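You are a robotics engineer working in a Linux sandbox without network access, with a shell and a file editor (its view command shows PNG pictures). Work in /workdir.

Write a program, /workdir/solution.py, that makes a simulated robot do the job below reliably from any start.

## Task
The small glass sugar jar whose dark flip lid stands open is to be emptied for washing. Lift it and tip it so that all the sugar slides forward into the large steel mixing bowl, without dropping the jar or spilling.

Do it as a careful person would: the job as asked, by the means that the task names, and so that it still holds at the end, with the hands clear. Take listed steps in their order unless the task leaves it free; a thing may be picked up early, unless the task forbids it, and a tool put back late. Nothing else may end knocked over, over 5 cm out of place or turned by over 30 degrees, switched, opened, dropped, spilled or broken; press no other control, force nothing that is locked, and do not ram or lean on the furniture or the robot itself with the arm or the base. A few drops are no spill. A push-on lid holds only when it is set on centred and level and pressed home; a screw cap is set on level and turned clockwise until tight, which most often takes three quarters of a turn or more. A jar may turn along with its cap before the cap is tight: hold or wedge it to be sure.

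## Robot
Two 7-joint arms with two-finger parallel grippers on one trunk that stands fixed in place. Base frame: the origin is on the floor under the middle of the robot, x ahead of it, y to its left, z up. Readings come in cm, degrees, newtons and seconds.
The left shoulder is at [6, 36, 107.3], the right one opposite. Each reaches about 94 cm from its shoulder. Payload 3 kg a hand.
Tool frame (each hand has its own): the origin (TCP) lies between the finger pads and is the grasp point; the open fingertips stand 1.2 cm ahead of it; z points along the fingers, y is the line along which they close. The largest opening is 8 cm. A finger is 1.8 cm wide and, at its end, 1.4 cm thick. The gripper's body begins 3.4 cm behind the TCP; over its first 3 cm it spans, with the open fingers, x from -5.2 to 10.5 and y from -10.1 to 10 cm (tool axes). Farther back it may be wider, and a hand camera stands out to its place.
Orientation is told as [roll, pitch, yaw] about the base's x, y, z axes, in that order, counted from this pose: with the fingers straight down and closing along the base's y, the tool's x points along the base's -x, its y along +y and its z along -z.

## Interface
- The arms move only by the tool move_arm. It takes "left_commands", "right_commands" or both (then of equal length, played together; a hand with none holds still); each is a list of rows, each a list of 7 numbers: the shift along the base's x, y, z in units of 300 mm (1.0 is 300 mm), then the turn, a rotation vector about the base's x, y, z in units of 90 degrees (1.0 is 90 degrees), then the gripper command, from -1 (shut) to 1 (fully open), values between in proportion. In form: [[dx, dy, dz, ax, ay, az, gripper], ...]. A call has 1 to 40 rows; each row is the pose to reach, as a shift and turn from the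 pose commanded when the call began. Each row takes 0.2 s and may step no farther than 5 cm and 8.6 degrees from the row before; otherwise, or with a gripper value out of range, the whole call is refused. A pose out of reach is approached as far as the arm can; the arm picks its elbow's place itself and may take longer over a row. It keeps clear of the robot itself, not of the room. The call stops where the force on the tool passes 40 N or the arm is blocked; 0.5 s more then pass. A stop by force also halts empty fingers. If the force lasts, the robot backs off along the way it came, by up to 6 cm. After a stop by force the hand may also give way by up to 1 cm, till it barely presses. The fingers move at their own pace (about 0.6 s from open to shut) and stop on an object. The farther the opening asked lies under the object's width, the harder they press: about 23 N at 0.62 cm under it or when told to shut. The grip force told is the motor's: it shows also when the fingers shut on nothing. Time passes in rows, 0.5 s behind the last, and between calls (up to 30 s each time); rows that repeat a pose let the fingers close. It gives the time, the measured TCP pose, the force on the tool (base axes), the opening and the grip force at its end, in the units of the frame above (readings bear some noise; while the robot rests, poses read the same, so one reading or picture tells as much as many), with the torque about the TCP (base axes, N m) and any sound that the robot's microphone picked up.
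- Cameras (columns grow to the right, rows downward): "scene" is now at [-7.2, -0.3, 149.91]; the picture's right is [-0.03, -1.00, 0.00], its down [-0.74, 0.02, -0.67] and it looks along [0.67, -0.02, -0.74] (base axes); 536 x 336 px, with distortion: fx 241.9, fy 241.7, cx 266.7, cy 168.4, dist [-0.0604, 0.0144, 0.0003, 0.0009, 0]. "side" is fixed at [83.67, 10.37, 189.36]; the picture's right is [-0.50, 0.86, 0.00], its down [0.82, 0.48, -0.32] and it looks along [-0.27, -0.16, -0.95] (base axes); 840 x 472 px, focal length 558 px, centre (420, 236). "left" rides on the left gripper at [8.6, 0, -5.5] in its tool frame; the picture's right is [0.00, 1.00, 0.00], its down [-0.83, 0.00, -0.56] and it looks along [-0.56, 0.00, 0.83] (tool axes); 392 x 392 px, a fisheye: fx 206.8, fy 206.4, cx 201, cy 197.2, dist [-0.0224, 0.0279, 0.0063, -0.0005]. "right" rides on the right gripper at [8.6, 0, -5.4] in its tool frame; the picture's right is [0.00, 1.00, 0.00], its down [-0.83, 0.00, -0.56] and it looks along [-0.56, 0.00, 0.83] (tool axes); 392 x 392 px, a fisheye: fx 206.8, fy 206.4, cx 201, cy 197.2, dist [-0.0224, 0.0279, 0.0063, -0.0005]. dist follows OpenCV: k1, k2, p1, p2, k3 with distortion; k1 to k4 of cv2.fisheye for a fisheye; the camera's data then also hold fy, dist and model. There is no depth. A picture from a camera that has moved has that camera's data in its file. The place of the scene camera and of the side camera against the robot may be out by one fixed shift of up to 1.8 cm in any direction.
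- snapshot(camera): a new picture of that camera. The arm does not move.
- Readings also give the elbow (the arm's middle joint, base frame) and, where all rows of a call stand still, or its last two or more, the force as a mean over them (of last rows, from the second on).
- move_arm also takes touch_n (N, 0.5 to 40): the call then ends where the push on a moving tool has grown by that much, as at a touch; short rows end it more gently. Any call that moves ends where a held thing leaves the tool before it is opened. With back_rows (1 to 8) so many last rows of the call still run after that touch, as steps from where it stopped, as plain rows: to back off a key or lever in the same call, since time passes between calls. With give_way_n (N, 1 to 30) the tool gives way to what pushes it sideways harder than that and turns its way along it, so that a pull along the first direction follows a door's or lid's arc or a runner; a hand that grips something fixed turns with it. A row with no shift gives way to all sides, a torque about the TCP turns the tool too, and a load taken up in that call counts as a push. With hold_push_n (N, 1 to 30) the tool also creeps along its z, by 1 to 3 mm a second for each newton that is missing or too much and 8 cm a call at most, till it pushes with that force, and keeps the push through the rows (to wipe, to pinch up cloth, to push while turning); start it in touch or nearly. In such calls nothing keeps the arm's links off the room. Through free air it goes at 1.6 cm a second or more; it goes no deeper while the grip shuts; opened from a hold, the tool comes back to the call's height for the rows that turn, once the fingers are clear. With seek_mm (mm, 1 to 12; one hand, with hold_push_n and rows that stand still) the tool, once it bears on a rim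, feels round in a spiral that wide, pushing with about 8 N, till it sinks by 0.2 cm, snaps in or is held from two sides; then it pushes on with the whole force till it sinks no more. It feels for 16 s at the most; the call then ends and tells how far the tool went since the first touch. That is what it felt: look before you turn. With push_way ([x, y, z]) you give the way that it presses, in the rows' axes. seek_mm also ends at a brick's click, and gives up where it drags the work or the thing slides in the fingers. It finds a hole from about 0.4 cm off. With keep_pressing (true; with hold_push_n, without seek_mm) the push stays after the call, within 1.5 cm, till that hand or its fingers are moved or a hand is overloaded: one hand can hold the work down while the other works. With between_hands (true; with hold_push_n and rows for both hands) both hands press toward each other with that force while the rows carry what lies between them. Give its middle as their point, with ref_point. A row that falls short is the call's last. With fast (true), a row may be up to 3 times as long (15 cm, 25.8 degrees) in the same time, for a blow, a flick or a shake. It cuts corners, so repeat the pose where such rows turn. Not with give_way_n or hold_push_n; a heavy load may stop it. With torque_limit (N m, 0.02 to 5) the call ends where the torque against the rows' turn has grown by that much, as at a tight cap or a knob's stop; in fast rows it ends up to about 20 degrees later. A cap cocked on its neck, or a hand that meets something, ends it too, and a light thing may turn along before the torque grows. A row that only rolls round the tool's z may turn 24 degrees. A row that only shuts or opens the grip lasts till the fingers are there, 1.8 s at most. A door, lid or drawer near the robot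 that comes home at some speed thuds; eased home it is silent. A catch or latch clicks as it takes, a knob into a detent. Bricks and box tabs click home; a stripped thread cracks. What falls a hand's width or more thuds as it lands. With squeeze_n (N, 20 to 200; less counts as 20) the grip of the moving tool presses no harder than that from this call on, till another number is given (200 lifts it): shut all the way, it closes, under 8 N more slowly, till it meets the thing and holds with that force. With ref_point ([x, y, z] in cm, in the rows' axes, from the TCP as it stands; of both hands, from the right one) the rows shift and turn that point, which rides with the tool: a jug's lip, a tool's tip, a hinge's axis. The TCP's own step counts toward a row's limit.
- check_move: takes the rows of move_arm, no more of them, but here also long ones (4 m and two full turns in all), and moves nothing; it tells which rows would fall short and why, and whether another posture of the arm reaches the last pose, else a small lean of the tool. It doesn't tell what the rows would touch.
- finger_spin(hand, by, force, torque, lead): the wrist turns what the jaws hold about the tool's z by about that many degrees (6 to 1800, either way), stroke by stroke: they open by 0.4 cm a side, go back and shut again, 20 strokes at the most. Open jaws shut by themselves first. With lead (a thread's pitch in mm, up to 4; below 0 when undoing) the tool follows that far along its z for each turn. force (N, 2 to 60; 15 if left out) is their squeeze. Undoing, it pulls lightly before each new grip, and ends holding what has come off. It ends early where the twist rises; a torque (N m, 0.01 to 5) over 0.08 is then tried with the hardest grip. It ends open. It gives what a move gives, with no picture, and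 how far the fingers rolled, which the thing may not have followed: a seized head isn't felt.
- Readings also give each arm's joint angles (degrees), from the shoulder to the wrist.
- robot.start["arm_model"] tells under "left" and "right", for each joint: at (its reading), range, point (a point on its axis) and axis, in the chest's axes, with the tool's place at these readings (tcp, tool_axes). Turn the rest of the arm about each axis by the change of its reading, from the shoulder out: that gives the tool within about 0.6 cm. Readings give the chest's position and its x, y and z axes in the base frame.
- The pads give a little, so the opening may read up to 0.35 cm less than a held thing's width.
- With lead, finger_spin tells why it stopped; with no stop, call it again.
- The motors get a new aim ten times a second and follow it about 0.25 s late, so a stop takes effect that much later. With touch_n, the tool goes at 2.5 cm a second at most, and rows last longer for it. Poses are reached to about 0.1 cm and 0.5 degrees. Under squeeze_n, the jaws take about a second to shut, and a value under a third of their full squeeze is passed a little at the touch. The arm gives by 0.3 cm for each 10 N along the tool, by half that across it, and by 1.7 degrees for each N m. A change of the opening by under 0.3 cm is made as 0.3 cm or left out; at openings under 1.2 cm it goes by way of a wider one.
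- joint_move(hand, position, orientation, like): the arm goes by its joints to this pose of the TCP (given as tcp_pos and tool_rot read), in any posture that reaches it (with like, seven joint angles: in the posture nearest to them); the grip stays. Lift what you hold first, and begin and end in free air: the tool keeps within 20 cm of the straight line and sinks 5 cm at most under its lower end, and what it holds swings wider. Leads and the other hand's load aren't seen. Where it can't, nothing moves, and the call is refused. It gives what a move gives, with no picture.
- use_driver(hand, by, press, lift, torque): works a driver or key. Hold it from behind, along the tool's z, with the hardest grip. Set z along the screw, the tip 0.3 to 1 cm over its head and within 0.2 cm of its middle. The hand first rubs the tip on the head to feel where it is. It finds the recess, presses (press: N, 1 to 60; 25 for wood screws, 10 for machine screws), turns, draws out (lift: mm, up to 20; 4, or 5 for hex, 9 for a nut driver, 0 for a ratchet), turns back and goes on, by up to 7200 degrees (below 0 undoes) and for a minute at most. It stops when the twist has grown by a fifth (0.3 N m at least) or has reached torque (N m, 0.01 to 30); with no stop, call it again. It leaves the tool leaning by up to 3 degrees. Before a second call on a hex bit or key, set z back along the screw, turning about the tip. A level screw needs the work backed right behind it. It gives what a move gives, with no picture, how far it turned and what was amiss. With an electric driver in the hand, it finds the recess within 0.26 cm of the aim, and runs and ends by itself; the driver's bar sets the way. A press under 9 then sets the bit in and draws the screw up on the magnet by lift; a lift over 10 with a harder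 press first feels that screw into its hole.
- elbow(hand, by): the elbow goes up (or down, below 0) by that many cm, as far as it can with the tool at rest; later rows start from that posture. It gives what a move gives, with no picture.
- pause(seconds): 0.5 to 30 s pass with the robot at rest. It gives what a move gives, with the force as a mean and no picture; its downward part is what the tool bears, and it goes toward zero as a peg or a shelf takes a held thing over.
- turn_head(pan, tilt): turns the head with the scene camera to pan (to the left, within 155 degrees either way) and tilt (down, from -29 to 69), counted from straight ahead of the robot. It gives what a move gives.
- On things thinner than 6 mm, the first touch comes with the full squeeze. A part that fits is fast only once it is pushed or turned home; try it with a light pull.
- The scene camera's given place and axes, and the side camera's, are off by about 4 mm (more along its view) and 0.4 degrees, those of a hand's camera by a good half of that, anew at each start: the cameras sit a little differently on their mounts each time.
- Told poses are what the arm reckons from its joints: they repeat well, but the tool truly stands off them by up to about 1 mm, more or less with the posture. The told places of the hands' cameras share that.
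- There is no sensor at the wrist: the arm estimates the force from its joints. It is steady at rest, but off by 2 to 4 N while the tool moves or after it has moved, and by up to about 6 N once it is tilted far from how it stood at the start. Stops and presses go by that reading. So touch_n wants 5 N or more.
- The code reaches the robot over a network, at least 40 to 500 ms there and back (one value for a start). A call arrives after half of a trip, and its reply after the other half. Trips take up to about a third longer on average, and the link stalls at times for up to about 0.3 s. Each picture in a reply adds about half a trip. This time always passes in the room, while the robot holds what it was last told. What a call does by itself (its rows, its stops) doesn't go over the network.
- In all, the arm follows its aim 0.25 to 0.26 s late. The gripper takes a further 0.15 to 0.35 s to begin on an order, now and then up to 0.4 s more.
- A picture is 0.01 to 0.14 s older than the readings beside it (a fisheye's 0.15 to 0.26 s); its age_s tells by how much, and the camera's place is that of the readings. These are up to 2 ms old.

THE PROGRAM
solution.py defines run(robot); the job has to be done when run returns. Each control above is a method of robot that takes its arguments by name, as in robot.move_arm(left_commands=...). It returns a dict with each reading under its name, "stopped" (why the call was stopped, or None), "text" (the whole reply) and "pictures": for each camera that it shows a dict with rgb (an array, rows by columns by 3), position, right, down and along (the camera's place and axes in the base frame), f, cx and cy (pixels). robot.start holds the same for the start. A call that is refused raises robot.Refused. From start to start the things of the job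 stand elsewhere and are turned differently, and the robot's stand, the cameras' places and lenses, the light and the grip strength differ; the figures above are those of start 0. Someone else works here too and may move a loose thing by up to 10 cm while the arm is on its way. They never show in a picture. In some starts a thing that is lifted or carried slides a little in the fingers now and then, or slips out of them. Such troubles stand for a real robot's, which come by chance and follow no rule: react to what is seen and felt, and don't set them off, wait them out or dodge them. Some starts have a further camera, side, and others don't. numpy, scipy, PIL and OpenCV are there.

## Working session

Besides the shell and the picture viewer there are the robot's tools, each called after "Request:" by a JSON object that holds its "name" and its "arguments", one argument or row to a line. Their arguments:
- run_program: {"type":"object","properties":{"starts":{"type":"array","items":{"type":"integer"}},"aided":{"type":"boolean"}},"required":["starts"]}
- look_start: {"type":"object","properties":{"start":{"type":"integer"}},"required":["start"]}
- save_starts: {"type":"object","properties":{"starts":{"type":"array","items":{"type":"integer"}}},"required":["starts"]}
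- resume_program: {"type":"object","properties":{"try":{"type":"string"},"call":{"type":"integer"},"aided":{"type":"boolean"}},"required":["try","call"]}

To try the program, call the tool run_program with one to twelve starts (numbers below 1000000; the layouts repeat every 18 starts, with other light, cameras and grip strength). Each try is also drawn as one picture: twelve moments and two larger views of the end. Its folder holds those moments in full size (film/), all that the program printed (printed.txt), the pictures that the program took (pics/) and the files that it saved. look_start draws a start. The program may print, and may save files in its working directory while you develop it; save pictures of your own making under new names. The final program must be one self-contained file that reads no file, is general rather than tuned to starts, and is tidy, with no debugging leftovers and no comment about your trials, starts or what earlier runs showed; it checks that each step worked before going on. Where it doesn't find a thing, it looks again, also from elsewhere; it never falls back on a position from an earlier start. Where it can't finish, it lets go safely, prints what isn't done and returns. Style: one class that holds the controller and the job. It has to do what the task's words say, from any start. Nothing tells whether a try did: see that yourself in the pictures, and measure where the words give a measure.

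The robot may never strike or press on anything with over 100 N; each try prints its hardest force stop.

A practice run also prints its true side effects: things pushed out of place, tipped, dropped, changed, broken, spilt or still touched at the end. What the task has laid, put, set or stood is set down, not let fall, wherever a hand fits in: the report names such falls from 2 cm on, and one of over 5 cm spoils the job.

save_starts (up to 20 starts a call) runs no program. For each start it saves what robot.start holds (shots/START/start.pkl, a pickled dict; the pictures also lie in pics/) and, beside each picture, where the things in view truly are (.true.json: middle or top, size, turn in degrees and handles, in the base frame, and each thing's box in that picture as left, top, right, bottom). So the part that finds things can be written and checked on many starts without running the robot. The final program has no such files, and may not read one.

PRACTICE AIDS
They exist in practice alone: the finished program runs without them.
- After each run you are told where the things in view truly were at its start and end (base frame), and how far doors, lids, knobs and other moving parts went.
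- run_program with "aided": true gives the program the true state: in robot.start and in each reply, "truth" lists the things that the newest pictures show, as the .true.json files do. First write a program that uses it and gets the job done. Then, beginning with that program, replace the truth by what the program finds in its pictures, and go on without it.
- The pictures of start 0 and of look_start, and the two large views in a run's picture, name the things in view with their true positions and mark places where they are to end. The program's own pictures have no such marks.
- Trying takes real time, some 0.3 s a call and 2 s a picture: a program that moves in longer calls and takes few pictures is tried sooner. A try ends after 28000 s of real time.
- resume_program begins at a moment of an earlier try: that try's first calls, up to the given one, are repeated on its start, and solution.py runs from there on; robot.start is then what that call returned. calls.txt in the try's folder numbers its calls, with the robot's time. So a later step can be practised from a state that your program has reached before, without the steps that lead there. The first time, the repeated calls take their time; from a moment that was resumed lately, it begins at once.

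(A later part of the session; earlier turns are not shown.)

```bash
cd /workdir/dev; cat p2_vis.py
```

```text
    # ------------------------------------------------------------------ vision

    @staticmethod
    def project(camera, points):
        """Pixels of points in a camera's picture."""
        ray = np.asarray(points, float) - camera["position"]
        x, y, z = (ray @ np.asarray(camera[k]) for k in ("right", "down", "along"))
        k = camera.get("dist")
        if camera.get("model") == "fisheye":
            r = np.hypot(x, y) + 1e-9
            angle = np.arctan2(r, z)
            scale = angle * np.polyval([*k[::-1], 1], angle ** 2) / r
            u, v = x * scale, y * scale
        else:
            u, v = (np.clip(c / np.maximum(z, 1e-3), -2, 2) for c in (x, y))
            if k is not None:
                r2 = u * u + v * v
                scale = np.polyval([k[4], k[1], k[0], 1], r2)
                u, v = (u * scale + 2 * k[2] * u * v + k[3] * (r2 + 2 * u * u),
                        v * scale + 2 * k[3] * u * v + k[2] * (r2 + 2 * v * v))
        return np.stack([camera["cx"] + camera["f"] * u,
                         camera["cy"] + camera.get("fy", camera["f"]) * v], -1)

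    @staticmethod
    def fill(canvas, pixels, tone):
        hull = cv2.convexHull(np.clip(pixels, -2000, 4000).astype(np.float32))
        cv2.fillConvexPoly(canvas, np.round(hull * 16).astype(np.int32), tone, cv2.LINE_8, 4)

    def prepare(self, picture, opening=None):
        """Adds the log brightness and a mask of what the own hand doesn't hide."""
        camera = dict(picture)
        camera["position"] = np.asarray(picture["position"], float)
        camera["grey"] = np.log(picture["rgb"].astype(np.float32).mean(2) + 12)
        clear = np.ones(camera["grey"].shape, np.uint8)
        if opening is not None:
            rows, columns = np.indices(clear.shape)
            clear[np.hypot(columns - camera["cx"], rows - camera["cy"]) > 1.04 * camera["f"]] = 0
            sin, cos = np.sin(np.radians(CAMERA_LEAN)), np.cos(np.radians(CAMERA_LEAN))
            own = dict(camera, position=CAMERA_IN_TOOL, right=(0, 1, 0),
                       down=(-cos, 0, -sin), along=(-sin, 0, cos))
            for y in range(-12, 12):
                self.fill(clear, self.project(own, self.box((-9, 2.8), (y, y + 1), (-3.4, -6))), 0)
            for side in (-1, 1):
                tip, knuckle, root = (
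                    self.box((-1.1, 1.1), side * (opening / 2 + np.array(span)), (z,))
                    for span, z in (((-0.15, 1.5), 1.35), ((-0.15, 1.7), -1.2), ((0.6, 3.2), -3.4)))
                self.fill(clear, self.project(own, np.vstack([tip, knuckle])), 0)
                self.fill(clear, self.project(own, np.vstack([knuckle, root])), 0)
        camera["clear"] = clear
        return camera

    @staticmethod
    def read(camera, layer, pixels):
        """Values of one layer of a picture at a 2-D array of pixels."""
        border = cv2.BORDER_CONSTANT if layer == "clear" else cv2.BORDER_REPLICATE
        return cv2.remap(camera[layer], pixels.astype(np.float32), None, cv2.INTER_LINEAR,
                         borderMode=border)

    def sample(self, camera, layer, points):
        return self.read(camera, layer, self.project(camera, points))

    def trace(self, camera, loop):
        """The pixels of a closed loop of points, and the outward normal at each."""
        pixels = self.project(camera, loop)
        normals = (np.roll(pixels, -1, 0) - np.roll(pixels, 1, 0))[:, ::-1] * (1, -1)
        normals *= np.sign(np.vdot(normals, pixels - pixels.mean(0)))
        return pixels, normals / (np.linalg.norm(normals, axis=1, keepdims=True) + 1e-9)

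    @staticmethod
    def grid(area, height, cell):
        """Points of a level plane; rows run along x and columns along y."""
        xs, ys = np.arange(area[0], area[1], cell), np.arange(area[2], area[3], cell)
        return np.stack(np.broadcast_arrays(xs[:, None], ys[None, :], float(height)), -1)

    @staticmethod
    def slopes(grey, blur, floor=None):
        """The brightness gradient; with a floor, strong edges all count as one."""
        grey = cv2.GaussianBlur(grey, (0, 0), blur)
        slope = np.dstack([cv2.Sobel(grey, cv2.CV_32F, 1, 0, scale=blur / 8),
                           cv2.Sobel(grey, cv2.CV_32F, 0, 1, scale=blur / 8)])
        if floor:
            slope /= np.sqrt((slope * slope).sum(2, keepdims=True) + floor ** 2)
        return slope

    def draw_jar(self, pose, eye, to_pixels, size, content):
        """A flat-shaded picture of the jar as seen from eye."""
        position, axes = pose
        canvas = np.full(size, COUNTER, np.uint8)
        pixels = to_pixels(self.jar_points @ axes.T + position).astype(np.float32)
        body, collar, top, neck, lid, *handle = np.split(pixels, self.jar_splits)
        layers = [(body, content), (collar, DARK)]
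        area, opening = cv2.intersectConvexConvex(cv2.convexHull(top), cv2.convexHull(neck))
        if area > 0:
            layers.append((opening, content))
        bars = [(bar, DARK) for bar in handle]
        from_behind = ((eye - position) @ axes)[0] > COLLAR_RADIUS
        for outline, tone in (layers + bars if from_behind else bars + layers) + [(lid, LID)]:
            self.fill(canvas, outline, tone)
        return canvas

    def jar_edges(self, pose, eye, to_pixels, size, blur):
        canvas = self.draw_jar(pose, eye, to_pixels, size, GLASS if self.emptied else FULL)
        return self.slopes(np.log(canvas.astype(np.float32) + 12), blur)

    def jar_scores(self, camera, area, cell=0.35, yaws=20):
        """How well the jar's edges match, for each yaw and each place in the area."""
        height, margin = self.counter + 7, 90
        eye = camera["position"]
        plane = self.grid(np.array(area) + np.array([-1, 1, -1, 1]) * margin * cell, height, cell)
        field = self.slopes(self.sample(camera, "grey", plane), 1.0, 0.06)
        field *= cv2.erode(self.sample(camera, "clear", plane), np.ones((5, 5)))[..., None]
        scores = np.zeros((yaws, plane.shape[0] - 2 * margin, plane.shape[1] - 2 * margin), np.float32)
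        tile = int(np.linalg.norm(plane.mean((0, 1)) - eye) / 5 / cell)

        def on_plane(points):
            drop = np.maximum(eye[2] - points[:, 2:], 2.0)
            hits = eye[:2] + (points[:, :2] - eye[:2]) * (eye[2] - height) / drop
            return (hits - plane[0, 0, :2])[:, ::-1] / cell

        for row in range(0, scores.shape[1], tile):
            for column in range(0, scores.shape[2], tile):
                block = scores[:, row:row + tile, column:column + tile]
                half = np.array(block.shape[:0:-1]) // 2
                middle = np.array([column, row]) + half + margin
                for k in range(yaws):
                    pose = self.jar_pose((*plane[middle[1], middle[0], :2], self.counter, 360 * k / yaws))
                    outline = on_plane(self.jar_points @ pose[1].T + pose[0])
                    low = np.maximum(outline.min(0).astype(int) - 4, middle - margin)
                    high = np.minimum(outline.max(0).astype(int) + 5, middle + margin)
                    edges = self.jar_edges(pose, eye, lambda p: on_plane(p) - low, (high - low)[::-1], 0.9)
                    first, last = low - half, high - half + block.shape[:0:-1] - 1
                    window = field[first[1]:last[1], first[0]:last[0]]
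                    block[k] = cv2.matchTemplate(window, edges, cv2.TM_CCORR)
                    block[k] /= np.linalg.norm(edges, axis=2).sum() + 1e-6
        return scores, plane[margin:-margin, margin:-margin]

    def jar_candidates(self, cameras, area, count=3):
        """The likeliest places of the jar in the area, best first."""
        results = [self.jar_scores(camera, area) for camera in cameras]
        slack = np.ones((7, 7) if len(cameras) > 1 else (1, 1))
        total = sum(np.array([cv2.dilate(s, slack) + 0.2 * s for s in scores]) for scores, _ in results)
        plane, found = results[0][1], []
        if self.bowl is not None:
            total[:, np.linalg.norm(plane[..., :2] - self.bowl[:2], axis=2) < BOWL_RADIUS] = -1
        yaws = np.arange(len(total)) * 360 / len(total)
        for _ in range(count):
            k, row, column = np.unravel_index(total.argmax(), total.shape)
            found.append(np.array([*plane[row, column, :2], self.counter, self.wrap(yaws[k])]))
            near = np.linalg.norm(plane - plane[row, column], axis=2) < 3
            total[(abs(self.wrap(yaws - yaws[k])) < 40)[:, None, None] & near] = -1
        return found

    def jar_matcher(self, camera, pose, size=200):
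        """A function that scores poses of the jar near this one against a picture."""
        outline = self.project(camera, self.jar_points @ pose[1].T + pose[0])
        outline = np.clip(outline, 0, camera["grey"].shape[::-1])
        zoom = size / (1.35 * max(np.ptp(outline, axis=0).max(), 20))
        shift = size / 2 - zoom * (outline.min(0) + outline.max(0)) / 2
        warp = np.c_[np.eye(2) * zoom, shift]
        grey = cv2.warpAffine(camera["grey"], warp, (size, size), flags=cv2.INTER_CUBIC,
                              borderMode=cv2.BORDER_REPLICATE)
        clear = cv2.erode(cv2.warpAffine(camera["clear"], warp, (size, size)), np.ones((5, 5)))
        fields = {blur: self.slopes(grey, blur, 0.06) * clear[..., None] for blur in (1.3, 3.0)}
        weight = 0.25 + 0.75 * clear

        def score(trial, blur):
            edges = self.jar_edges(trial, camera["position"],
                                   lambda p: self.project(camera, p) * zoom + shift, (size, size), blur)
            strength = cv2.magnitude(edges[..., 0].copy(), edges[..., 1].copy())
            return float(np.vdot(edges, fields[blur]) / (np.vdot(strength, weight) + 1e-6))
        return score

    @staticmethod
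    def climb(score, start, steps, sizes):
        """Pattern search for a local peak; steps are the directions to try."""
        best = np.array(start, float)
        top = score(best)
        for size in sizes:
            for _ in range(12):
                before = top
                for step in steps:
                    for sign in (size, -size):
                        trial = best + sign * np.asarray(step)
                        value = score(trial)
                        if value > top:
                            best, top = trial, value
                            break
                if top - before < 1e-4:
                    break
        return best, top

    def fit_jar(self, cameras, place, free_turn=True, free_height=False):
        """The standing jar's place that matches the pictures best, and its score."""
        matchers = [self.jar_matcher(camera, self.jar_pose(place)) for camera in cameras]
        steps = [(1, 0, 0, 0), (0, 1, 0, 0)]
        if free_turn:
            steps += [(0, 0, 0, 10), (*self.way(place[3] - 90) * 0.8, 10)]
        if free_height:
            sight = place[:3] + 8 * UP - cameras[0]["position"]
            steps += [(0, 0, 1, 0), (*sight / np.linalg.norm(sight), 0)]

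        def score(trial, blur):
            return np.mean([matcher(self.jar_pose(trial), blur) for matcher in matchers])

        near = np.linspace(-1.4, 1.4, 5)
        place = max((place + (x, y, 0, 0) for x in near for y in near), key=lambda p: score(p, 3.0))
        for blur, sizes in ((3.0, (0.8, 0.4)), (1.3, (0.2, 0.1))):
            place, top = self.climb(lambda p: score(p, blur), place, steps, sizes)
        place[3] = self.wrap(place[3])
        return place, top

    def fit_slip(self, camera):
        """How the jar has slipped in the fingers, from the circles of its lid, and the score."""
        tool = self.measured(self.hand)
        circles = (0.8, self.on_lid(self.ring(3.9, 1.7, 72))), (0.55, self.on_lid(self.ring(2.92, 1.88, 48)))
        camera = dict(camera, coarse=self.slopes(camera["grey"], 4.0, 0.04),
                      fine=self.slopes(camera["grey"], 1.5, 0.04))

        def edge(loop, layer):
            pixels, normals = self.trace(camera, loop @ tool[1].T + tool[0])
            slope, seen = (self.read(camera, name, pixels[None])[0] for name in (layer, "clear"))
            across, along = ((slope * way).sum(1) for way in (normals, normals[:, ::-1] * (1, -1)))
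            return float(np.dot(abs(across) - abs(along), seen) / max(seen.sum(), 24))

        def score(slip, layer="fine"):
            position, axes = self.in_hand(slip)
            return sum(weight * edge(circle @ axes.T + position, layer) for weight, circle in circles)

        slips = itertools.product(np.r_[-6:12:1.5, 12:60:3], np.arange(-1, 3.1, 0.5), range(-20, 21, 5))
        slips = [self.slip] + sorted(slips, key=lambda slip: -score(slip, "coarse"))[:6]
        steps = [(3, 0, 0), (0, 0.6, 0), (0, 0, 6), (3, 0.6, 0)]
        return max((self.climb(score, slip, steps, (0.4, 0.2, 0.1)) for slip in slips),
                   key=lambda fit: fit[1])

    def rim_score(self, camera, middle):
        """How well a thin bright circle of the bowl's size shows round this middle."""
        pixels, normals = self.trace(camera, middle + self.ring(BOWL_RADIUS, 0, 120))
        width = max(2.4, 0.9 * camera["f"] / np.linalg.norm(middle - camera["position"]))
        circles = np.array([pixels + side * width * normals for side in (-1, 0, 1)])
        inner, rim, outer = self.read(camera, "grey", circles)
        seen = self.read(camera, "clear", circles).min(0)
        ridge = np.tanh((rim - outer) / 0.15) + 0.6 * np.tanh((rim - inner) / 0.15)
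        return float((ridge * seen).sum() / max(seen.sum(), 80) / 1.6)

    def fit_bowl(self, cameras, area, free_height=False, cell=0.4):
        """The middle of the bowl's rim within the area, and its score."""
        reach = int((BOWL_RADIUS + 2) / cell)
        plane = self.grid(np.array(area) + np.array([-1, 1, -1, 1]) * reach * cell,
                          self.counter + BOWL_HEIGHT, cell)
        rows, columns = np.mgrid[-reach:reach + 1, -reach:reach + 1] * cell
        radius = np.hypot(rows, columns) + 1e-6
        bands = (np.exp(-2 * (radius - BOWL_RADIUS - 0.5) ** 2)
                 - 0.5 * np.exp(-2 * (radius - BOWL_RADIUS + 0.8) ** 2))
        kernel = (np.dstack([columns, rows]) * (-bands / radius)[..., None]).astype(np.float32)
        total = 0
        for camera in cameras:
            field = self.slopes(self.sample(camera, "grey", plane), 1.0, 0.06)
            field *= self.sample(camera, "clear", plane)[..., None]
            votes = cv2.matchTemplate(field, kernel, cv2.TM_CCORR)
            total = total + cv2.dilate(votes, np.ones((3, 3))) + 0.2 * votes
        plane, fits = plane[reach:-reach, reach:-reach], []
        for _ in range(4):
            peak = plane[np.unravel_index(total.argmax(), total.shape)]
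            total[np.linalg.norm(plane - peak, axis=2) < 2] = total.min()
            fits.append(self.climb(lambda middle: np.mean([self.rim_score(c, middle) for c in cameras]),
                                   peak, np.eye(3)[:3 if free_height else 2], (0.8, 0.4, 0.15)))
        return max(fits, key=lambda fit: fit[1])

    def whiteness(self, camera):
        """How much brighter than the counter the inside of the standing jar is."""
        canvas = self.draw_jar(self.jar_pose(self.jar), camera["position"],
                               lambda p: self.project(camera, p), camera["grey"].shape, FULL)
        inside = cv2.erode((canvas == FULL).astype(np.uint8), np.ones((2, 2))) > 0
        near = cv2.dilate((canvas != COUNTER).astype(np.uint8), np.ones((31, 31))) > 0
        beside = near & (canvas == COUNTER)
        if not inside.any():
            return 0.0
        grey = cv2.GaussianBlur(camera["grey"], (0, 0), 2.0)
        return float(np.percentile(grey[inside], 90) - np.percentile(grey[beside], 65))

    def graininess(self, camera):
        """How grainy the bottom of the bowl looks; bare steel is smooth."""
        plane = self.grid(self.around(self.bowl, 7), self.counter + 1.5, 0.2)
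        grey = self.sample(camera, "grey", plane)
        grain = cv2.GaussianBlur(grey, (0, 0), 1.0) - cv2.GaussianBlur(grey, (0, 0), 2.2)
        bottom = np.linalg.norm((plane - self.bowl)[..., :2], axis=2) < 4.5
        return float(np.percentile(abs(grain[bottom]), 65))
```

```bash
cd /workdir/dev; cat p3_mot.py p5_find.py
```

```text
    # ------------------------------------------------------------------ motion

    def call(self, control, **arguments):
        reply = getattr(self.robot, control)(**arguments)
        if "right_tcp_pos" in reply:
            self.reading = reply
        return reply

    def measured(self, hand):
        tilt = Rotation.from_euler("xyz", self.reading[hand + "_tool_rot"], degrees=True)
        return np.array(self.reading[hand + "_tcp_pos"]), tilt.as_matrix() @ TOOL_DOWN

    def opening(self, hand):
        return self.reading[hand + "_opening"]

    def joints(self, hand):
        return np.array(self.reading[hand + "_joint angles"])

    def look(self, name):
        picture = self.call("snapshot", camera=name)["pictures"][name]
        return self.prepare(picture, self.opening(name) if name in self.arms else None)

    def read_arm(self, hand):
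        """The arm's joints as lines in the base frame, at their start readings."""
        start = self.robot.start
        model = {key: np.array(value) for key, value in start["arm_model"][hand].items()}
        origin, chest = np.array(start["chest position"]), np.array(start["chest axes"])
        axis = model["axis"] @ chest
        return {"at": model["at"], "range": model["range"], "point": model["point"] @ chest + origin,
                "axis": axis / np.linalg.norm(axis, axis=1, keepdims=True),
                "tcp": model["tcp"] @ chest + origin,
                "axes": Rotation.from_matrix((model["tool_axes"] @ chest).T).as_matrix()}

    def forward(self, hand, joints):
        """The tool's pose at these joint angles, and each joint's point and axis."""
        arm, axes, shift, lines = self.arms[hand], np.eye(3), np.zeros(3), []
        for point, axis, angle in zip(arm["point"], arm["axis"], joints - arm["at"]):
            lines.append((axes @ point + shift, axes @ axis))
            step = self.turn(axis * angle)
            shift, axes = shift + axes @ (point - step @ point), axes @ step
        return (axes @ arm["tcp"] + shift, axes @ arm["axes"]), np.array(lines)

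    def solve(self, hand, poses, joints):
        """Joint angles for each pose in turn, well inside their ranges, or None."""
        low, high = (self.arms[hand]["range"] + (JOINT_MARGIN, -JOINT_MARGIN)).T
        low[3] = LEAST_ELBOW_BEND
        joints, postures = np.array(joints, float), []
        for position, axes in poses:
            for _ in range(60):
                tool, lines = self.forward(hand, joints)
                error = np.r_[position - tool[0], 20 * cv2.Rodrigues(axes @ tool[1].T)[0].ravel()]
                miss = np.linalg.norm(error)
                if miss < 0.1:
                    break
                error *= min(1, 10 / miss)
                jacobian = np.vstack([np.cross(lines[:, 1], tool[0] - lines[:, 0]).T, 20 * lines[:, 1].T])
                for _ in range(3):
                    step = np.degrees(jacobian.T @ np.linalg.solve(jacobian @ jacobian.T + 4 * np.eye(6), error))
                    held = (joints + step < low) & (step < 0) | (joints + step > high) & (step > 0)
                    if not held.any():
                        break
                    jacobian[:, held] = 0
                joints = np.clip(joints + step, low, high)
            else:
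                return None
            postures.append(joints)
        return postures

    def outward(self, hand, point):
        """The compass angle of a point as seen from the shoulder."""
        return self.bearing(point[:3] - self.arms[hand]["point"][0])

    def posture(self, hand, point, template):
        """A rough posture from a template, swung round toward a point."""
        swing = self.outward(hand, point) * self.arms[hand]["axis"][0][2]
        return np.array(template, float) + np.eye(7)[0] * swing

    def rows(self, hand, poses):
        position, axes = self.aim[hand]
        rows, last = [], np.zeros(3)
        for target, target_axes in poses:
            turn = self.twist(target_axes, axes)
            other_way = turn * (1 - 360 / max(np.linalg.norm(turn), 1e-6))
            last = min(turn, other_way, key=lambda v: np.linalg.norm(v - last))
            rows.append([*((target - position) / 30).tolist(), *(last / 90).tolist(),
                         self.gap[hand] / 4 - 1])
        return {hand + "_commands": rows}

    def in_reach(self, hand, poses):
        return "fall short" not in self.call("check_move", **self.rows(hand, poses))["text"]

    def arrived(self, hand, pose):
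        """Takes note of where a move ended and tells whether that is where it should."""
        position, axes = self.measured(hand)
        good = (not self.reading["stopped"] and np.linalg.norm(position - pose[0]) < 0.7
                and np.linalg.norm(self.twist(axes, pose[1])) < 3)
        self.aim[hand] = pose if good else (position, axes)
        return good

    def move(self, hand, *poses, step=2.5, angle=5.0, rest=0, **options):
        """Goes through the poses in rows of at most step cm and angle degrees."""
        path = [self.aim[hand]]
        for target, target_axes in poses:
            position, axes = path[-1]
            turn = self.twist(target_axes, axes)
            count = int(np.ceil(max(np.linalg.norm(target - position) / step,
                                    np.linalg.norm(turn) / angle, 1) - 1e-6))
            path += [(position + (target - position) * share, self.turn(turn * share) @ axes)
                     for share in np.arange(1, count + 1) / count]
        path = path[1:] + path[-1:] * rest
        for first in range(0, len(path), 40):
            part = path[first:first + 40]
            self.call("move_arm", **self.rows(hand, part), **options)
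            if not self.arrived(hand, part[-1]):
                return False
        return True

    def shifted(self, hand, shift):
        return self.aim[hand][0] + shift, self.aim[hand][1]

    def set_gap(self, hand, gap):
        self.gap[hand] = gap
        self.move(hand, self.aim[hand], rest=3)

    def above(self, hand, pose):
        """The pose raised over everything on the counter, and drawn in a little."""
        climb = max(0.0, self.counter + TRAVEL_HEIGHT - pose[0][2])
        return pose[0] + climb * (UP - 0.4 * self.way(self.outward(hand, pose[0]))), pose[1]

    def down_posture(self, hand, pose, template):
        """A posture with the fingers down and the wrist rolled to suit the pose."""
        joints = self.posture(hand, pose[0], template)
        off_line = self.wrap(self.bearing(np.cross(pose[1][:, 1], UP)) - self.outward(hand, pose[0]))
        roll = -off_line * self.arms[hand]["axis"][0][2]
        joints[6] = roll if roll < self.arms[hand]["range"][6][1] else roll - 360
        return joints

    def travel(self, hand, pose, posture, exact=False):
        """Brings the empty hand up, through free air and down to a pose, in a posture like this."""
        high = self.above(hand, pose)
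        postures = self.solve(hand, [pose, high], posture if exact else self.down_posture(hand, pose, posture))
        if not postures:
            return False
        if self.aim[hand][0][2] < self.counter + TRAVEL_HEIGHT - 1:
            self.move(hand, self.above(hand, self.aim[hand]), step=3.5)
        orientation = Rotation.from_matrix(high[1] @ TOOL_DOWN).as_euler("xyz", degrees=True)
        try:
            self.call("joint_move", hand=hand, position=high[0].tolist(),
                      orientation=orientation.tolist(), like=postures[1].tolist())
        except self.robot.Refused:
            return False
        return self.arrived(hand, high) and self.move(hand, pose)

    # ----------------------------------------------------------------- finding

    @staticmethod
    def around(point, reach):
        return point[0] - reach, point[0] + reach, point[1] - reach, point[1] + reach

    def note_height(self, source, height):
        """The counter's height is the mean of what the different cameras make of it."""
        self.heights[source] = height
        self.counter = float(np.mean(list(self.heights.values())))

    def view_from(self, hand, target, heading, choices):
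        """Brings the hand's camera to the first view of target that the arm reaches.

        Each choice is (pitch of the tool, elevation of the camera, distance).
        """
        for pitch, elevation, distance in choices:
            axes = self.axes(heading, pitch)
            pose = target - distance * self.axes(heading, elevation)[:, 2] - axes @ CAMERA_IN_TOOL, axes
            if self.travel(hand, pose, HAND_DOWN):
                break
        return self.look(hand)

    def overviews(self):
        """Fresh sets of pictures of the counter, each from other places."""
        for x, y, pan in ((72, 20, 0), (80, 42, -25), (66, 8, 25)):
            cameras = []
            for hand, side in (("right", -1), ("left", 1)):
                target = np.array([x, side * y, self.counter])
                cameras.append(self.view_from(hand, target + side * 8 * self.way(90), 0.0,
                                              ((80, 58, 56), (70, 52, 56))))
            self.call("turn_head", pan=pan, tilt=42)
            yield cameras + [self.look("scene")]

    def best_jar(self, cameras, area):
        fits = [self.fit_jar(cameras[:1], place) for place in self.jar_candidates(cameras, area)]
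        return max(fits, key=lambda fit: fit[1])

    def survey(self, first=()):
        """Finds the bowl and the jar anywhere on the counter."""
        for cameras in itertools.chain(first, self.overviews()):
            self.bowl, score = self.fit_bowl(cameras, SEARCH_AREA, free_height=True)
            if max(self.rim_score(camera, self.bowl) for camera in cameras) < BOWL_SEEN:
                continue
            self.note_height("overview", self.bowl[2] - BOWL_HEIGHT)
            place = self.jar_candidates(cameras, SEARCH_AREA, count=1)[0]
            place, score = max((self.fit_jar([camera], place) for camera in cameras),
                               key=lambda fit: fit[1])
            if score >= JAR_SEEN:
                self.jar, self.wide_views = place, cameras[:2]
                return
        raise self.Trouble("the jar and the bowl were not both found standing on the counter")

    def look_into_bowl(self):
        """A picture from close over the bowl, taken by the free hand."""
        camera = self.view_from(self.watcher, self.bowl, self.outward(self.watcher, self.bowl),
                                ((85, 62, 34), (72, 56, 34), (60, 50, 36), (50, 45, 42)))
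        self.find_bowl(camera)
        return camera

    def watch_bowl(self):
        """Puts the free hand's camera beside the bowl, where it can watch the pouring."""
        heading = -70 if self.watcher == "left" else 70
        camera = self.view_from(self.watcher, self.bowl, heading,
                                ((76, 42, 58), (72, 36, 58), (65, 32, 56), (60, 32, 50)))
        self.find_bowl(camera)
        return camera

    def measure_counter(self, cameras):
        """Takes the counter's height from the bowl's rim, seen from more than one side."""
        rim, _ = self.fit_bowl(cameras, self.around(self.bowl, 3), free_height=True)
        if min(self.rim_score(camera, rim) for camera in cameras) < BOWL_SEEN:
            rim, _ = self.fit_bowl(cameras[-1:], self.around(self.bowl, 3), free_height=True)
        self.note_height("bowl", rim[2] - BOWL_HEIGHT)

    def find_bowl(self, camera=None):
        """Finds the bowl again and tells how far it has moved."""
        for name in (self.watcher, "scene", self.hand):
            place, score = self.fit_bowl([camera or self.look(name)], self.around(self.bowl, 14))
            if score >= BOWL_SEEN:
                moved = np.linalg.norm((place - self.bowl)[:2])
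                self.bowl = place
                return moved
            camera = None
        raise self.Trouble("the bowl is no longer to be seen")

    def inspect_jar(self):
        """Looks at the jar from close by and finds its place and its turn."""
        for _ in range(4):
            target = self.jar[:3] + 8 * UP
            camera = self.view_from(self.hand, target, self.outward(self.hand, target),
                                    ((85, 60, 28), (75, 55, 28), (65, 48, 29), (55, 42, 30), (45, 35, 36)))
            place, score = self.best_jar([camera], self.around(target, 13))
            if score < JAR_SEEN:
                self.survey()
                self.watch_bowl()
                continue
            self.jar, self.jar_view = place, camera
            if np.linalg.norm(place[:2] - target[:2]) < 5:
                return
        raise self.Trouble("the jar was not found standing on the counter")

    def jar_stays(self):
        """Tells from one more picture whether the jar stands as it did, and refines its place."""
        camera = self.look(self.hand)
        place, score = self.fit_jar([camera], self.jar, free_turn=False)
        leeway = 1.2 + 0.03 * np.linalg.norm(place[:3] - camera["position"])
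        if score < JAR_STAYS or np.linalg.norm(place - self.jar) > leeway:
            return False
        both = [camera, self.jar_view]
        self.note_height("jar", self.fit_jar(both, place, free_height=True)[0][2])
        place[2] = self.counter
        self.jar, _ = self.fit_jar(both, place)
        return True

    def all_stays(self):
        return self.find_bowl() < 2 and self.jar_stays()

    def room_on_counter(self):
        """Points of the counter, each with its distance from the front edge and from things."""
        plane = self.grid((SEARCH_AREA[0] - 8, SEARCH_AREA[1], *self.around(self.jar, 45)[2:]),
                          self.counter, ROOM_CELL)
        from_jar = np.linalg.norm((plane - self.jar[:3])[..., :2], axis=2)
        bare = from_jar < 9
        for camera in self.wide_views + [self.jar_view]:
            colour = cv2.GaussianBlur(self.sample(camera, "rgb", plane).astype(np.float32), (0, 0), 1.8)
            colour, seen = np.log(colour + 12), self.sample(camera, "clear", plane) > 0
            near = seen & (from_jar > 7) & (from_jar < 16)
            if near.sum() > 200:
                change = colour - np.median(colour[near], axis=0)
                bare |= seen & (abs(change.mean(2)) < 0.33) & (np.ptp(change, axis=2) < 0.13)
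        bare = cv2.morphologyEx(bare.astype(np.uint8), cv2.MORPH_OPEN, np.ones((5, 5)))
        bare = cv2.morphologyEx(bare, cv2.MORPH_CLOSE, np.ones((5, 5)))
        parts = cv2.connectedComponents(bare)[1]
        bare = parts == parts.flat[from_jar.argmin()]
        edge = np.median(plane[bare.argmax(0), 0, 0][bare.any(0)])
        from_edge = plane[..., 0] - edge
        open_space = bare | (from_edge < 3)
        open_space &= np.linalg.norm((plane - self.bowl)[..., :2], axis=2) > BOWL_RADIUS
        from_things = cv2.distanceTransform(open_space.astype(np.uint8), cv2.DIST_L2, 5) * ROOM_CELL
        return plane, from_edge, from_things
```

```bash
cd /workdir/dev; cat p6_plan.py p7_job.py; cat debug.py
```

```text
    # ---------------------------------------------------------------- planning

    def is_clear(self, poses):
        """Tells whether the hand keeps off the bowl and off the low things on the counter."""
        plane, _, from_things = self.room
        points = np.vstack([self.hand_points @ axes.T + position for position, axes in poses])
        by_bowl = points[points[:, 2] < self.bowl[2] + 1.3] - self.bowl
        low = points[points[:, 2] < self.counter + 4] - plane[0, 0]
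        rows, columns = np.clip((low[:, :2] / ROOM_CELL).astype(int), 0, np.array(from_things.shape) - 1).T
        return (np.all(np.hypot(by_bowl[:, 0], by_bowl[:, 1]) > BOWL_RADIUS + 1.3)
                and np.all(from_things[rows, columns] >= 1))

    def off_bowl(self, pose):
        """The pose of the hand with the upright jar, shifted off a bowl that stands too near."""
        jar = pose[0] + pose[1] @ self.in_hand(np.zeros(3))[0]
        points = np.vstack([self.hand_points @ pose[1].T + pose[0], jar + self.ring(5, 0)])
        points = points[points[:, 2] < self.bowl[2] + 2, :2] - self.bowl[:2]
        away = self.way(self.bearing(jar - self.bowl))
        for shift in range(15):
            if np.linalg.norm(points + shift * away[:2], axis=1).min() > BOWL_RADIUS + 1:
                break
        return pose[0] + shift * away, pose[1]

    def handle_path(self, place, skew):
        """Poses that lead to the handle from behind: high, far, near, just behind it, on it."""
        position, axes = self.jar_pose(place)
        grip, back = position + axes @ HANDLE_POINT, self.way(place[3] + skew)
        tool = self.axes(place[3] + skew + 180, HANDLE_PITCH, camera_up=True)
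        return [(grip + away * back + up * UP, tool)
                for away, up in ((12, 28), (13, 9), (8.5, 6), (4.5, 0), (0, 0))]

    def plan_handle_grip(self, place, skews):
        """(skew, posture) for taking the handle with the wrist in front of the jar, or None."""
        for skew in skews:
            path = self.handle_path(place, skew)
            if abs(self.wrap(place[3] + skew)) < 100 or not self.is_clear(path):
                continue
            lifted = path[-1][0] + LIFT_HEIGHT * UP, path[-1][1]
            for template in HAND_LEVEL:
                postures = self.solve(self.hand, path + [lifted], self.posture(self.hand, place, template))
                if postures and all(abs(joints[4]) > 50 and joints[5] > 15 for joints in postures):
                    return skew, postures[0]
        return None

    def pinch_path(self, place, side, lean=0):
        """Poses that lead to one side of the collar, leaning off the lid and, by lean, outward."""
        tool = self.turn(self.way(place[3]) * -side * lean) @ self.axes(place[3], PINCH_PITCH)
        grip = place[:3] + PINCH_RADIUS * self.way(place[3] + 90 * side) + PINCH_HEIGHT * UP
        return [(grip - away * tool[:, 2] + up * UP, tool) for away, up in ((11, 4), (4, 0), (0, 0))]

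    def turn_path(self, side, lean, spot, angle):
        """Poses that slide the pinched jar, just off the counter, to the spot and turn it there."""
        places = [np.r_[spot, self.jar[3] + part] for part in np.linspace(0, angle, int(abs(angle) / 10) + 2)]
        poses = [self.pinch_path(self.jar, side, lean)] + [self.pinch_path(place, side) for place in places]
        return [(path[-1][0] + 0.8 * UP, path[-1][1]) for path in poses]

    def plan_turn(self, lean):
        """(side, lean, spot, angle, posture) that leaves the handle within reach, or None."""
        plane, from_edge, from_things = (a[::4, ::4] for a in self.room)
        cost = (np.linalg.norm(plane - self.jar[:3], axis=2) + 6 * np.maximum(0, 16 - from_things)
                + 6 * np.maximum(0, 10 - from_edge))
        usable = (from_edge >= 8) & (from_things >= 13.5)
        spots = plane[usable][np.argsort(cost[usable])]
        starts = {}
        for side in (-1, 1):
            path = self.pinch_path(self.jar, side, lean)
            postures = self.solve(self.hand, path, self.down_posture(self.hand, path[0], HAND_DOWN))
            if postures and self.is_clear(path):
                starts[side] = postures
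        if not starts:
            return None
        for spot, off_line, sense in itertools.product(spots[:60], (45, -45, 60, -60, 30, -30), (1, -1)):
            goal = np.r_[spot, self.wrap(self.outward(self.hand, spot) + 180 + off_line)]
            angle = sense * ((sense * (goal[3] - self.jar[3])) % 360)
            if abs(angle) > 200:
                continue
            for side, postures in starts.items():
                path = self.turn_path(side, lean, spot, angle) + self.pinch_path(goal, side)[1::-1]
                if (self.is_clear(path) and self.solve(self.hand, path[1::2] + path[-1:], postures[-1])
                        and self.plan_handle_grip(goal, (0,))):
                    return side, lean, spot, angle, postures[0]
        return None

    def tool_for(self, jar):
        """The tool's pose that puts the held jar at this pose."""
        position, axes = self.in_hand(self.slip)
        tool = jar[1] @ axes.T
        return jar[0] - tool @ position, tool

    def pour_pose(self, tilt, slant, short):
        """The tool's pose with the jar tipped over its lip, which lies short of the bowl's middle.

        The jar turns about the line from the shoulder to the bowl. The lip lies
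        slant degrees round from the front of the jar, which lengthens the reach.
        """
        side = np.sign(slant)
        outward = self.outward(self.hand, self.bowl)
        toward = outward + 90 * side
        axes = self.turn(self.way(toward + 90) * tilt) @ self.turn(UP * (toward - slant + 180))
        lip = self.bowl - short * self.way(outward) - 1.5 * self.way(toward)
        foot = lip - axes @ (MOUTH_RADIUS * self.way(180 + slant) + MOUTH_HEIGHT * UP)
        position, tool = self.tool_for((foot, axes))
        lowest = min((self.jar_points @ axes[2]).min() + foot[2],
                     (self.hand_points @ tool[2]).min() + position[2])
        return position + (self.bowl[2] + 2.8 - lowest) * UP, tool

    def plan_pour(self):
        """(slant, short) of the most forward pour that the arm reaches with some reserve."""
        side = np.sign(self.joints(self.hand)[4]) * self.arms[self.hand]["axis"][0][2]
        for slant, short in ((15, 3), (25, 3), (35, 3), (45, 3), (45, 5), (55, 5), (70, 5), (70, 7)):
            path = [self.pour_pose(tilt, side * slant, short - 1.5)
                    for tilt in np.linspace(0, FULL_TILT, 16)]
            if self.in_reach(self.hand, path):
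                return side * slant, short
        return None


    # --------------------------------------------------------------------- job

    def gripping(self, width):
        return width[0] < self.opening(self.hand) < width[1]

    def feel_down(self, pose):
        """Lowers the held jar to a little under this pose, or till the counter bears it."""
        for _ in range(2):
            self.move(self.hand, (pose[0] - 0.8 * UP, pose[1]), step=0.3, touch_n=7)
            if self.aim[self.hand][0][2] < pose[0][2] + 0.4:
                return

    def let_go(self, gap):
        """Opens the fingers and draws them straight back off the jar."""
        self.set_gap(self.hand, gap)
        position, axes = self.aim[self.hand]
        self.move(self.hand, (position - 8 * axes[:, 2], axes), step=1.5)

    def turn_jar(self, leans):
        """Pinches the collar and turns the jar till its handle can be taken."""
        hand, plan = self.hand, next(filter(None, map(self.plan_turn, leans)), None)
        if plan is None:
            raise self.Trouble("neither the handle nor the collar of the jar can be reached")
        side, lean, spot, angle, posture = plan
        self.gap[hand] = 3.0
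        if not (self.travel(hand, self.pinch_path(self.jar, side, lean)[0], posture, exact=True)
                and self.all_stays()
                and self.move(hand, self.pinch_path(self.jar, side, lean)[1]) and self.all_stays()):
            return
        _, near, pinch = self.pinch_path(self.jar, side, lean)
        if self.move(hand, near) and self.move(hand, pinch, step=0.6, touch_n=8):
            self.set_gap(hand, 0.0)
        if self.gripping(PINCH_WIDTH):
            lift, shift, *turn = self.turn_path(side, lean, spot, angle)
            if self.move(hand, lift, step=0.4) and self.move(hand, shift, step=1.5, angle=3.0):
                self.move(hand, *turn)
            position, axes = self.aim[hand]
            if self.gripping(PINCH_WIDTH):
                self.feel_down((np.r_[position[:2], pinch[0][2]], axes))
            yaw = self.bearing(np.cross(axes[:, 1], UP))
            self.jar = np.r_[(position - PINCH_RADIUS * self.way(yaw + 90 * side))[:2], self.counter, yaw]
        self.let_go(3.0)

    def holds_jar(self):
        """Measures how the jar sits in the fingers and tells whether it is held well."""
        slip, score = self.fit_slip(self.look(self.hand))
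        self.lid_seen = score >= LID_SEEN
        if self.lid_seen:
            self.slip = slip
        return self.lid_seen and self.gripping(HANDLE_WIDTH) and slip[0] < MOST_NOD

    def enter_handle(self, skew):
        """Brings the open fingers round the handle, a little higher if the hand meets the counter."""
        hand = self.hand
        entry, (grip, axes) = self.handle_path(self.jar, skew)[-2:]
        back = self.way(self.jar[3] + skew)
        if not self.move(hand, (entry[0] + 2.5 * UP, axes), step=1.5):
            return False
        if not self.move(hand, entry, (grip + 1.2 * back, axes), step=0.45, touch_n=8):
            self.move(hand, self.shifted(hand, 0.7 * UP))
            grip[2] = self.aim[hand][0][2]
            if (grip[2] > self.counter + HANDLE_POINT[2] + 1.6
                    or not self.move(hand, (grip + 1.2 * back, axes), step=0.5, touch_n=10)):
                return False
        self.set_gap(hand, 2.3)
        self.move(hand, (grip - 0.5 * back, axes), step=0.4, touch_n=12)
        return True

    def take_handle(self, skew, posture):
        """Takes the jar by its handle and tells whether it is in the fingers."""
        hand = self.hand
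        self.gap[hand] = 4.5
        if not self.travel(hand, self.handle_path(self.jar, skew)[0], posture, exact=True):
            return False
        for stage in range(3):
            if not (self.move(hand, self.handle_path(self.jar, skew)[stage]) and self.all_stays()):
                return False
        if self.enter_handle(skew):
            self.set_gap(hand, 0.0)
            self.slip = np.array([0.0, 0.0, -skew])
            if self.holds_jar():
                return True
        self.let_go(4.5)
        return False

    def carry(self, *poses, step=1.8, angle=4.0):
        """Moves the held jar and tells whether it got there, still well held."""
        arrived = self.move(self.hand, *poses, step=step, angle=angle)
        return self.holds_jar() and arrived

    def tilt(self):
        """How far the held jar is tipped."""
        axes = self.aim[self.hand][1] @ self.in_hand(self.slip)[1]
        return np.degrees(np.arccos(np.clip(axes[2, 2], -1, 1)))

    def tip(self, plan, goal, angle=5.0):
        """Tips the held jar over the bowl, from the tilt that it has to the goal."""
        tilts = np.linspace(self.tilt(), goal, int(abs(goal - self.tilt()) / angle) + 2)[1:]
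        return self.carry(*(self.pour_pose(tilt, *plan) for tilt in tilts), step=2.5, angle=angle + 1)

    def tip_out(self, plan):
        """Tips the jar on slowly and waits till the sugar has run out."""
        held = self.tip(plan, 80, angle=3.0) and self.tip(plan, FULL_TILT, angle=2.5)
        if held and self.tilt() < FULL_TILT - 4:
            self.tip(plan, FULL_TILT, angle=2.5)
        self.call("pause", seconds=2.0)
        self.emptied = self.tilt() > FULL_TILT - 20

    def empty_over_bowl(self):
        """Brings the held jar over the bowl, wherever that stands, empties it and rights it."""
        for _ in range(4):
            self.find_bowl()
            plan = self.plan_pour()
            if plan is None:
                raise self.Trouble("the bowl is out of reach")
            if not self.carry(self.pour_pose(0, *plan)):
                return
            if self.find_bowl() > 1.5:
                continue
            try:
                if not self.tip(plan, 40):
                    return
                if self.find_bowl() < 2:
                    self.tip_out(plan)
                    return
            finally:
                self.tip(plan, 0)

    def put_back(self, home, first_slip):
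        """Stands the jar where it was taken from, toe first if it nods, and lets go of it."""
        hand = self.hand
        position, axes = self.off_bowl(home)
        if self.aim[hand][0][2] > position[2] + 6 and (self.lid_seen or self.gripping(HANDLE_WIDTH)):
            self.carry((position + LIFT_HEIGHT * UP, axes))
        if self.lid_seen or self.gripping(HANDLE_WIDTH):
            nod, sag = np.maximum(self.slip - first_slip, 0)[:2]
            jar_axes = self.turn(UP * self.bearing(-axes[:, 2]))
            toe = np.array([-FOOT_RADIUS, 0, 0]) - HANDLE_POINT
            arc = [(position + jar_axes @ (toe - self.turn([0, -part, 0]) @ (toe - sag * UP)), axes)
                   for part in np.linspace(nod, 0, 5)]
            if self.aim[hand][0][2] > arc[0][0][2] + 1.5:
                self.move(hand, (arc[0][0] + 1.5 * UP, axes), step=1.5, angle=4.0)
            self.move(hand, *arc, step=0.4, touch_n=12)
            if self.gripping(HANDLE_WIDTH):
                self.feel_down(arc[-1])
        self.let_go(4.5)

    def pour(self):
        """Lifts the held jar, empties it into the bowl and puts it back."""
        home, first_slip = self.aim[self.hand], self.slip
        try:
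            if self.carry((home[0] + 2 * UP, home[1]), step=0.5):
                self.find_bowl()
                if self.carry((self.off_bowl(home)[0] + LIFT_HEIGHT * UP, home[1]), step=1.5):
                    self.empty_over_bowl()
        finally:
            self.put_back(home, first_slip)

    def empty_jar(self):
        """Takes the jar and pours it out; after a hitch, looks afresh and comes from another angle."""
        for attempt in range(10):
            self.find_bowl()
            self.room = self.room_on_counter()
            plan = self.plan_handle_grip(self.jar, np.roll(SKEWS, -(attempt // 2)))
            if plan is None:
                self.turn_jar(np.roll(LEANS, -(attempt // 2)))
            elif self.take_handle(*plan):
                self.pour()
            self.inspect_jar()
            if self.emptied:
                return
        raise self.Trouble("the jar could not be taken and emptied")

    def work(self):
        start = self.robot.start["pictures"]
        cameras = [self.prepare(start[hand], self.opening(hand)) for hand in ("right", "left")]
        self.survey([cameras + [self.prepare(start["scene"])]])
        if self.jar[1] > self.bowl[1]:
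            self.hand, self.watcher = "left", "right"
        bare_bowl = self.look_into_bowl()
        bare_grain = self.graininess(bare_bowl)
        self.measure_counter([self.watch_bowl(), bare_bowl])
        self.inspect_jar()
        self.empty_jar()
        if self.whiteness(self.jar_view) > SUGAR_WHITENESS:
            self.emptied = False
            self.empty_jar()
        if self.whiteness(self.jar_view) > SUGAR_WHITENESS:
            raise self.Trouble("some sugar is still to be seen in the jar")
        if self.graininess(self.look_into_bowl()) < SUGAR_GRAIN * bare_grain:
            raise self.Trouble("the jar is empty, but no sugar is to be seen in the bowl")

    def run(self):
        try:
            self.work()
            print("Done: the sugar is in the bowl and the empty jar stands on the counter.")
        except (self.Trouble, self.robot.Refused) as reason:
            print("Not done:", reason)


def run(robot):
    SugarJob(robot).run()


import pickle, time, traceback, inspect
WEAK=False
class Dbg(SugarJob):
    def __init__(self, robot):
        self.f=open('log.txt','w'); self.truth={}; self.shots=[]; self.n=0
        np.set_printoptions(precision=1,suppress=True,linewidth=200)
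        super().__init__(robot); self.note(robot.start)
    def log(self,*a): print(*a,file=self.f,flush=True)
    def note(self,r):
        self.now={t['name']:t for t in r.get('truth',[])}; self.truth.update(self.now)
    def tjar(self):
        t=self.truth.get('glass sugar jar')
        if t and 'yaw' in t: return np.r_[np.array(t['centre'])-1.65*self.way(t['yaw'])-4.5*UP,t['yaw']],t.get('tilt')
        return None,None
    def who(self): return '<'.join(f.function for f in inspect.stack(0)[2:7] if f.function not in('call','look','move','<lambda>','<genexpr>','run','work','wrapper','<module>'))[:44]
    def call(self,control,**k):
        self.n+=1
        if WEAK and control=='move_arm': k['squeeze_n']=20
        try: r=super().call(control,**k)
        except self.robot.Refused as e:
            self.log(self.n,'REFUSED',control,e); raise
        self.note(r) if r.get('pictures') else None
        if control in('move_arm','joint_move','pause'):
            h=k.get('hand') or ('left' if 'left_commands' in k else 'right' if 'right_commands' in k else self.hand)
            snd=[l for l in r['text'].split('\n') if 'sound' in l or 'far as' in l or 'hear' in l]
            self.log(self.n,r['t'],control[:5],h[0],self.who(),np.array(r[h+'_tcp_pos']),'F',r[h+'_wrist_force'],'o',r[h+'_opening'],r[h+'_finger_force'],'q',np.round(r[h+'_joint angles']).astype(int),'STOP '+r['stopped'][:110] if r['stopped'] else '',*snd)
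        elif control=='check_move': self.log(self.n,'check',r['text'][:120])
        return r
    def look(self,name):
        c=super().look(name); T,tilt=self.tjar()
        self.shots.append(dict(n=self.n,name=name,who=self.who(),cam={k:v for k,v in c.items() if k not in('grey','clear')},truth=dict(self.truth),seen=list(self.now),opening=self.opening(name) if name in self.arms else None,jar=self.jar,bowl=self.bowl,slip=self.slip,aim=dict(self.aim),tool=self.measured(self.hand),emptied=self.emptied,counter=self.counter))
        return c
    def fit_slip(self,cam):
        r=super().fit_slip(cam); t=self.truth.get('glass sugar jar'); p,R=self.measured(self.hand); q,B=self.in_hand(r[0]); A=R@B
        self.log('   ## slip',r[0],'%.2f'%r[1],'open',self.opening(self.hand),*(('true-model centre',(np.array(t['centre'])-(p+R@q+A@[1.65,0,4.5]))@A,'tilt true',t.get('tilt'),'model %.0f'%np.degrees(np.arccos(np.clip(A[2,2],-1,1))),'lid',self.truth.get('sugar jar lid',{}).get('now'),'' if 'glass sugar jar' in self.now else 'OLD') if t else ()))
        return r
    def fit_jar(self,cams,place,**k):
        p,s=super().fit_jar(cams,place,**k); T,tilt=self.tjar()
        e=None
        if T is not None: e=p-T; e[3]=self.wrap(e[3]); e[:3]=e[:3]@self.turn(UP*T[3])
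        self.log('   fit_jar',self.who(),len(cams),p,'%.2f'%s,'err(r,s,z,yaw)',e); return p,s
    def fit_bowl(self,*a,**k):
        p,s=super().fit_bowl(*a,**k); t=self.truth.get('steel mixing bowl')
        self.log('   fit_bowl',p,'%.2f'%s,'err',None if not t else p-t['centre']-6.2*UP); return p,s
    def whiteness(self,c):
        r=super().whiteness(c); self.log('   whiteness %.2f'%r); return r
    def graininess(self,c):
        r=super().graininess(c); self.log('   grain %.4f'%r,'counter %.2f'%self.counter); return r
    def take_handle(self,skew,posture):
        self.log('   take_handle skew',skew,{k:round(v,2) for k,v in self.heights.items()}); return super().take_handle(skew,posture)
    def plan_turn(self,lean):
        t=time.process_time(); r=super().plan_turn(lean); self.log('   plan_turn',r,'%.1fs'%(time.process_time()-t)); return r
    def plan_pour(self):
        r=super().plan_pour(); self.log('   plan_pour',r); return r
#TEST
def run(robot):
    J=Dbg(robot)
    try: J.run()
    except Exception: J.log(traceback.format_exc()); raise
    finally: pickle.dump(J.shots,open('shots.pkl','wb'))
```

```bash
cd /workdir/dev; cat t_bowl.py; cat ov.py; cat summ.py; cat ed.py; ls ../runs | tail -40; nproc
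```

```text
from ov import *
import glob,time
J=job(); np.set_printoptions(precision=2,suppress=True,linewidth=200); R={}; rng=np.random.default_rng(0); cv2.setNumThreads(1)
for d in sorted(sum((glob.glob('../runs/'+a) for a in('010*','011*','012*')),[])):
    S=load(d.split('/')[-1]); J.counter=80+rng.normal(0,.4)
    for s in S:
        if s['name']=='right' and not s['who'].startswith('jar_stays'): continue
        cam=J.prepare(s['cam'],s['opening']); T=tbowl(s)
        if s['name']=='right': continue
        near=np.linalg.norm(cam['position']-T)<45
        p,sc=J.fit_bowl([cam],J.around(T+rng.uniform(0,10)*J.way(rng.uniform(0,360)),14))
        q,fs=J.fit_bowl([cam],J.around(T+30*J.way(rng.uniform(0,360)),14))
        R.setdefault((s['name'],bool(near)),[]).append([*(p-T)[:2],sc,fs])
for k,v in R.items():
    v=np.array(v); print(k,len(v),'mean',v.mean(0),'min ',v.min(0),'max ',v.max(0))
import pickle,sys,numpy as np,cv2
from clean import *
def load(run): return pickle.load(open(f'/workdir/runs/{run}/shots.pkl','rb'))
def job():
    import types
    st=pickle.load(open('/workdir/shots/0/start.pkl','rb'))
    return SugarJob(types.SimpleNamespace(start=st))
def tbowl(s): return np.array(s['truth']['steel mixing bowl']['centre'])+6.2*UP
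def crop(J,cam,pts,size=400,draw=(),gam=0.8,pad=1.4):
    o=J.project(cam,pts); c=(o.min(0)+o.max(0))/2; z=size/(pad*np.ptp(o,axis=0).max())
    M=np.c_[np.eye(2)*z,size/2-z*c]
    im=cv2.warpAffine(cam['rgb'],M,(size,size),flags=cv2.INTER_CUBIC)[...,::-1]
    im=np.ascontiguousarray((255*(im/255.)**gam).astype(np.uint8))
    for P,col in draw:
        for u in J.project(cam,P)*z+size/2-z*c: cv2.circle(im,(int(u[0]),int(u[1])),1,col,-1)
    return im
def sheet(ims,cols,out='/tmp/m.png'):
    ims=list(ims)
    while len(ims)%cols: ims.append(np.zeros_like(ims[0]))
    cv2.imwrite(out,np.vstack([np.hstack(ims[i:i+cols]) for i in range(0,len(ims),cols)]))
def label(im,t): cv2.putText(im,t,(3,14),0,0.45,(0,255,255),1); return im
def tpose(J,s):
    t=s['truth']['glass sugar jar']; A=J.turn(UP*t['yaw'])@J.turn([0,-t['tilt'],0]); return np.array(t['centre'])-A@[1.65,0,4.5],A
def ba(runs,size=300):
    J=job(); ims=[]
    for run in runs:
        S=load(run)
        ins=[s for s in S if 'inspect_jar' in s['who'] and 'watch' not in s['who'] and 'overv' not in s['who']]
        bw=[s for s in S if s['who'].startswith('view_from<watch_bowl') or s['who'].startswith('view_from<look_into')]
        for s in (ins[0],ins[-1]):
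            j=s['jar']; P=j[:3]+np.vstack([J.ring(7,0),J.ring(7,15)])
            ims.append(label(crop(J,J.prepare(s['cam'],s['opening']),P,size,pad=1.0),run))
        for s in (bw[0],bw[-1]):
            ims.append(crop(J,J.prepare(s['cam'],s['opening']),s['bowl']+J.ring(13,0),size,pad=1.1))
    return ims
import sys,re,glob
for d in sys.argv[1:]:
    L=open(d+'/log.txt').read().split('\n')
    N=[float(m.group(1)) for l in L for m in [re.search(r' o [\d.]+ ([\d.]+) q',l)] if m]
    sl=[(float(m.group(1)),float(m.group(2)),float(m.group(3))) for l in L for m in [re.search(r'## slip \[ *(-?[\d.]+) +(-?[\d.]+).*?\] ([\d.]+)',l)] if m]
    pl=[re.sub(r'np.float64|[ ()]','',l.split('plan_pour')[1]) for l in L if 'plan_pour' in l]
    js=[float(re.search(r'\] (-?[\d.]+) err',l).group(1)) for l in L if re.search(r'fit_jar jar_stays\S* 1 ',l)]
    bs=[float(re.search(r'\] (-?[\d.]+) err',l).group(1)) for l in L if 'fit_bowl' in l]
    print(d.split('/')[-1],'N%.0f'%max(N),'nod',[round(s[0]) for s in sl],'slide %.1f..%.1f'%(min(s[1] for s in sl),max(s[1] for s in sl)) if sl else '','min lid %.2f'%min(s[2] for s in sl) if sl else '','jar %.2f'%min(js or [9]),'bowl %.2f'%min(bs),'pour',pl,'turns',sum('plan_turn' in l for l in L))
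    for l in L:
        if 'REFUS' in l or 'Traceback' in l or 'NOTE' in l or ('STOP' in l and 'feel_down' not in l) or 'sound' in l or 'hear' in l or 'far as' in l: print('     ',re.sub(r' F \[.*?\]| q \[.*?\]','',l)[:230])
def sub(f,a,b,n=1):
    s=open(f).read(); assert s.count(a)>=1,(f,a); open(f,'w').write(s.replace(a,b) if n==0 else s.replace(a,b,n))
def between(f,a,b,new):
    s=open(f).read(); i=s.index(a); j=s.index(b,i) if b else len(s); open(f,'w').write(s[:i]+new+s[j:])
002_start16
003_start1
004_start0
004_start3
005_start2
006_start0
006_start4
007_start1
008_start1
009_start0
009_start12
009_start4
009_start7
010_start1
010_start10
010_start11
010_start13
010_start2
010_start3
010_start5
010_start6
010_start8
010_start9
011_start14
011_start15
011_start16
011_start17
011_start18
011_start19
011_start20
011_start21
011_start22
011_start23
011_start24
011_start25
012_start23
012_start26
012_start27
012_start28
2
```

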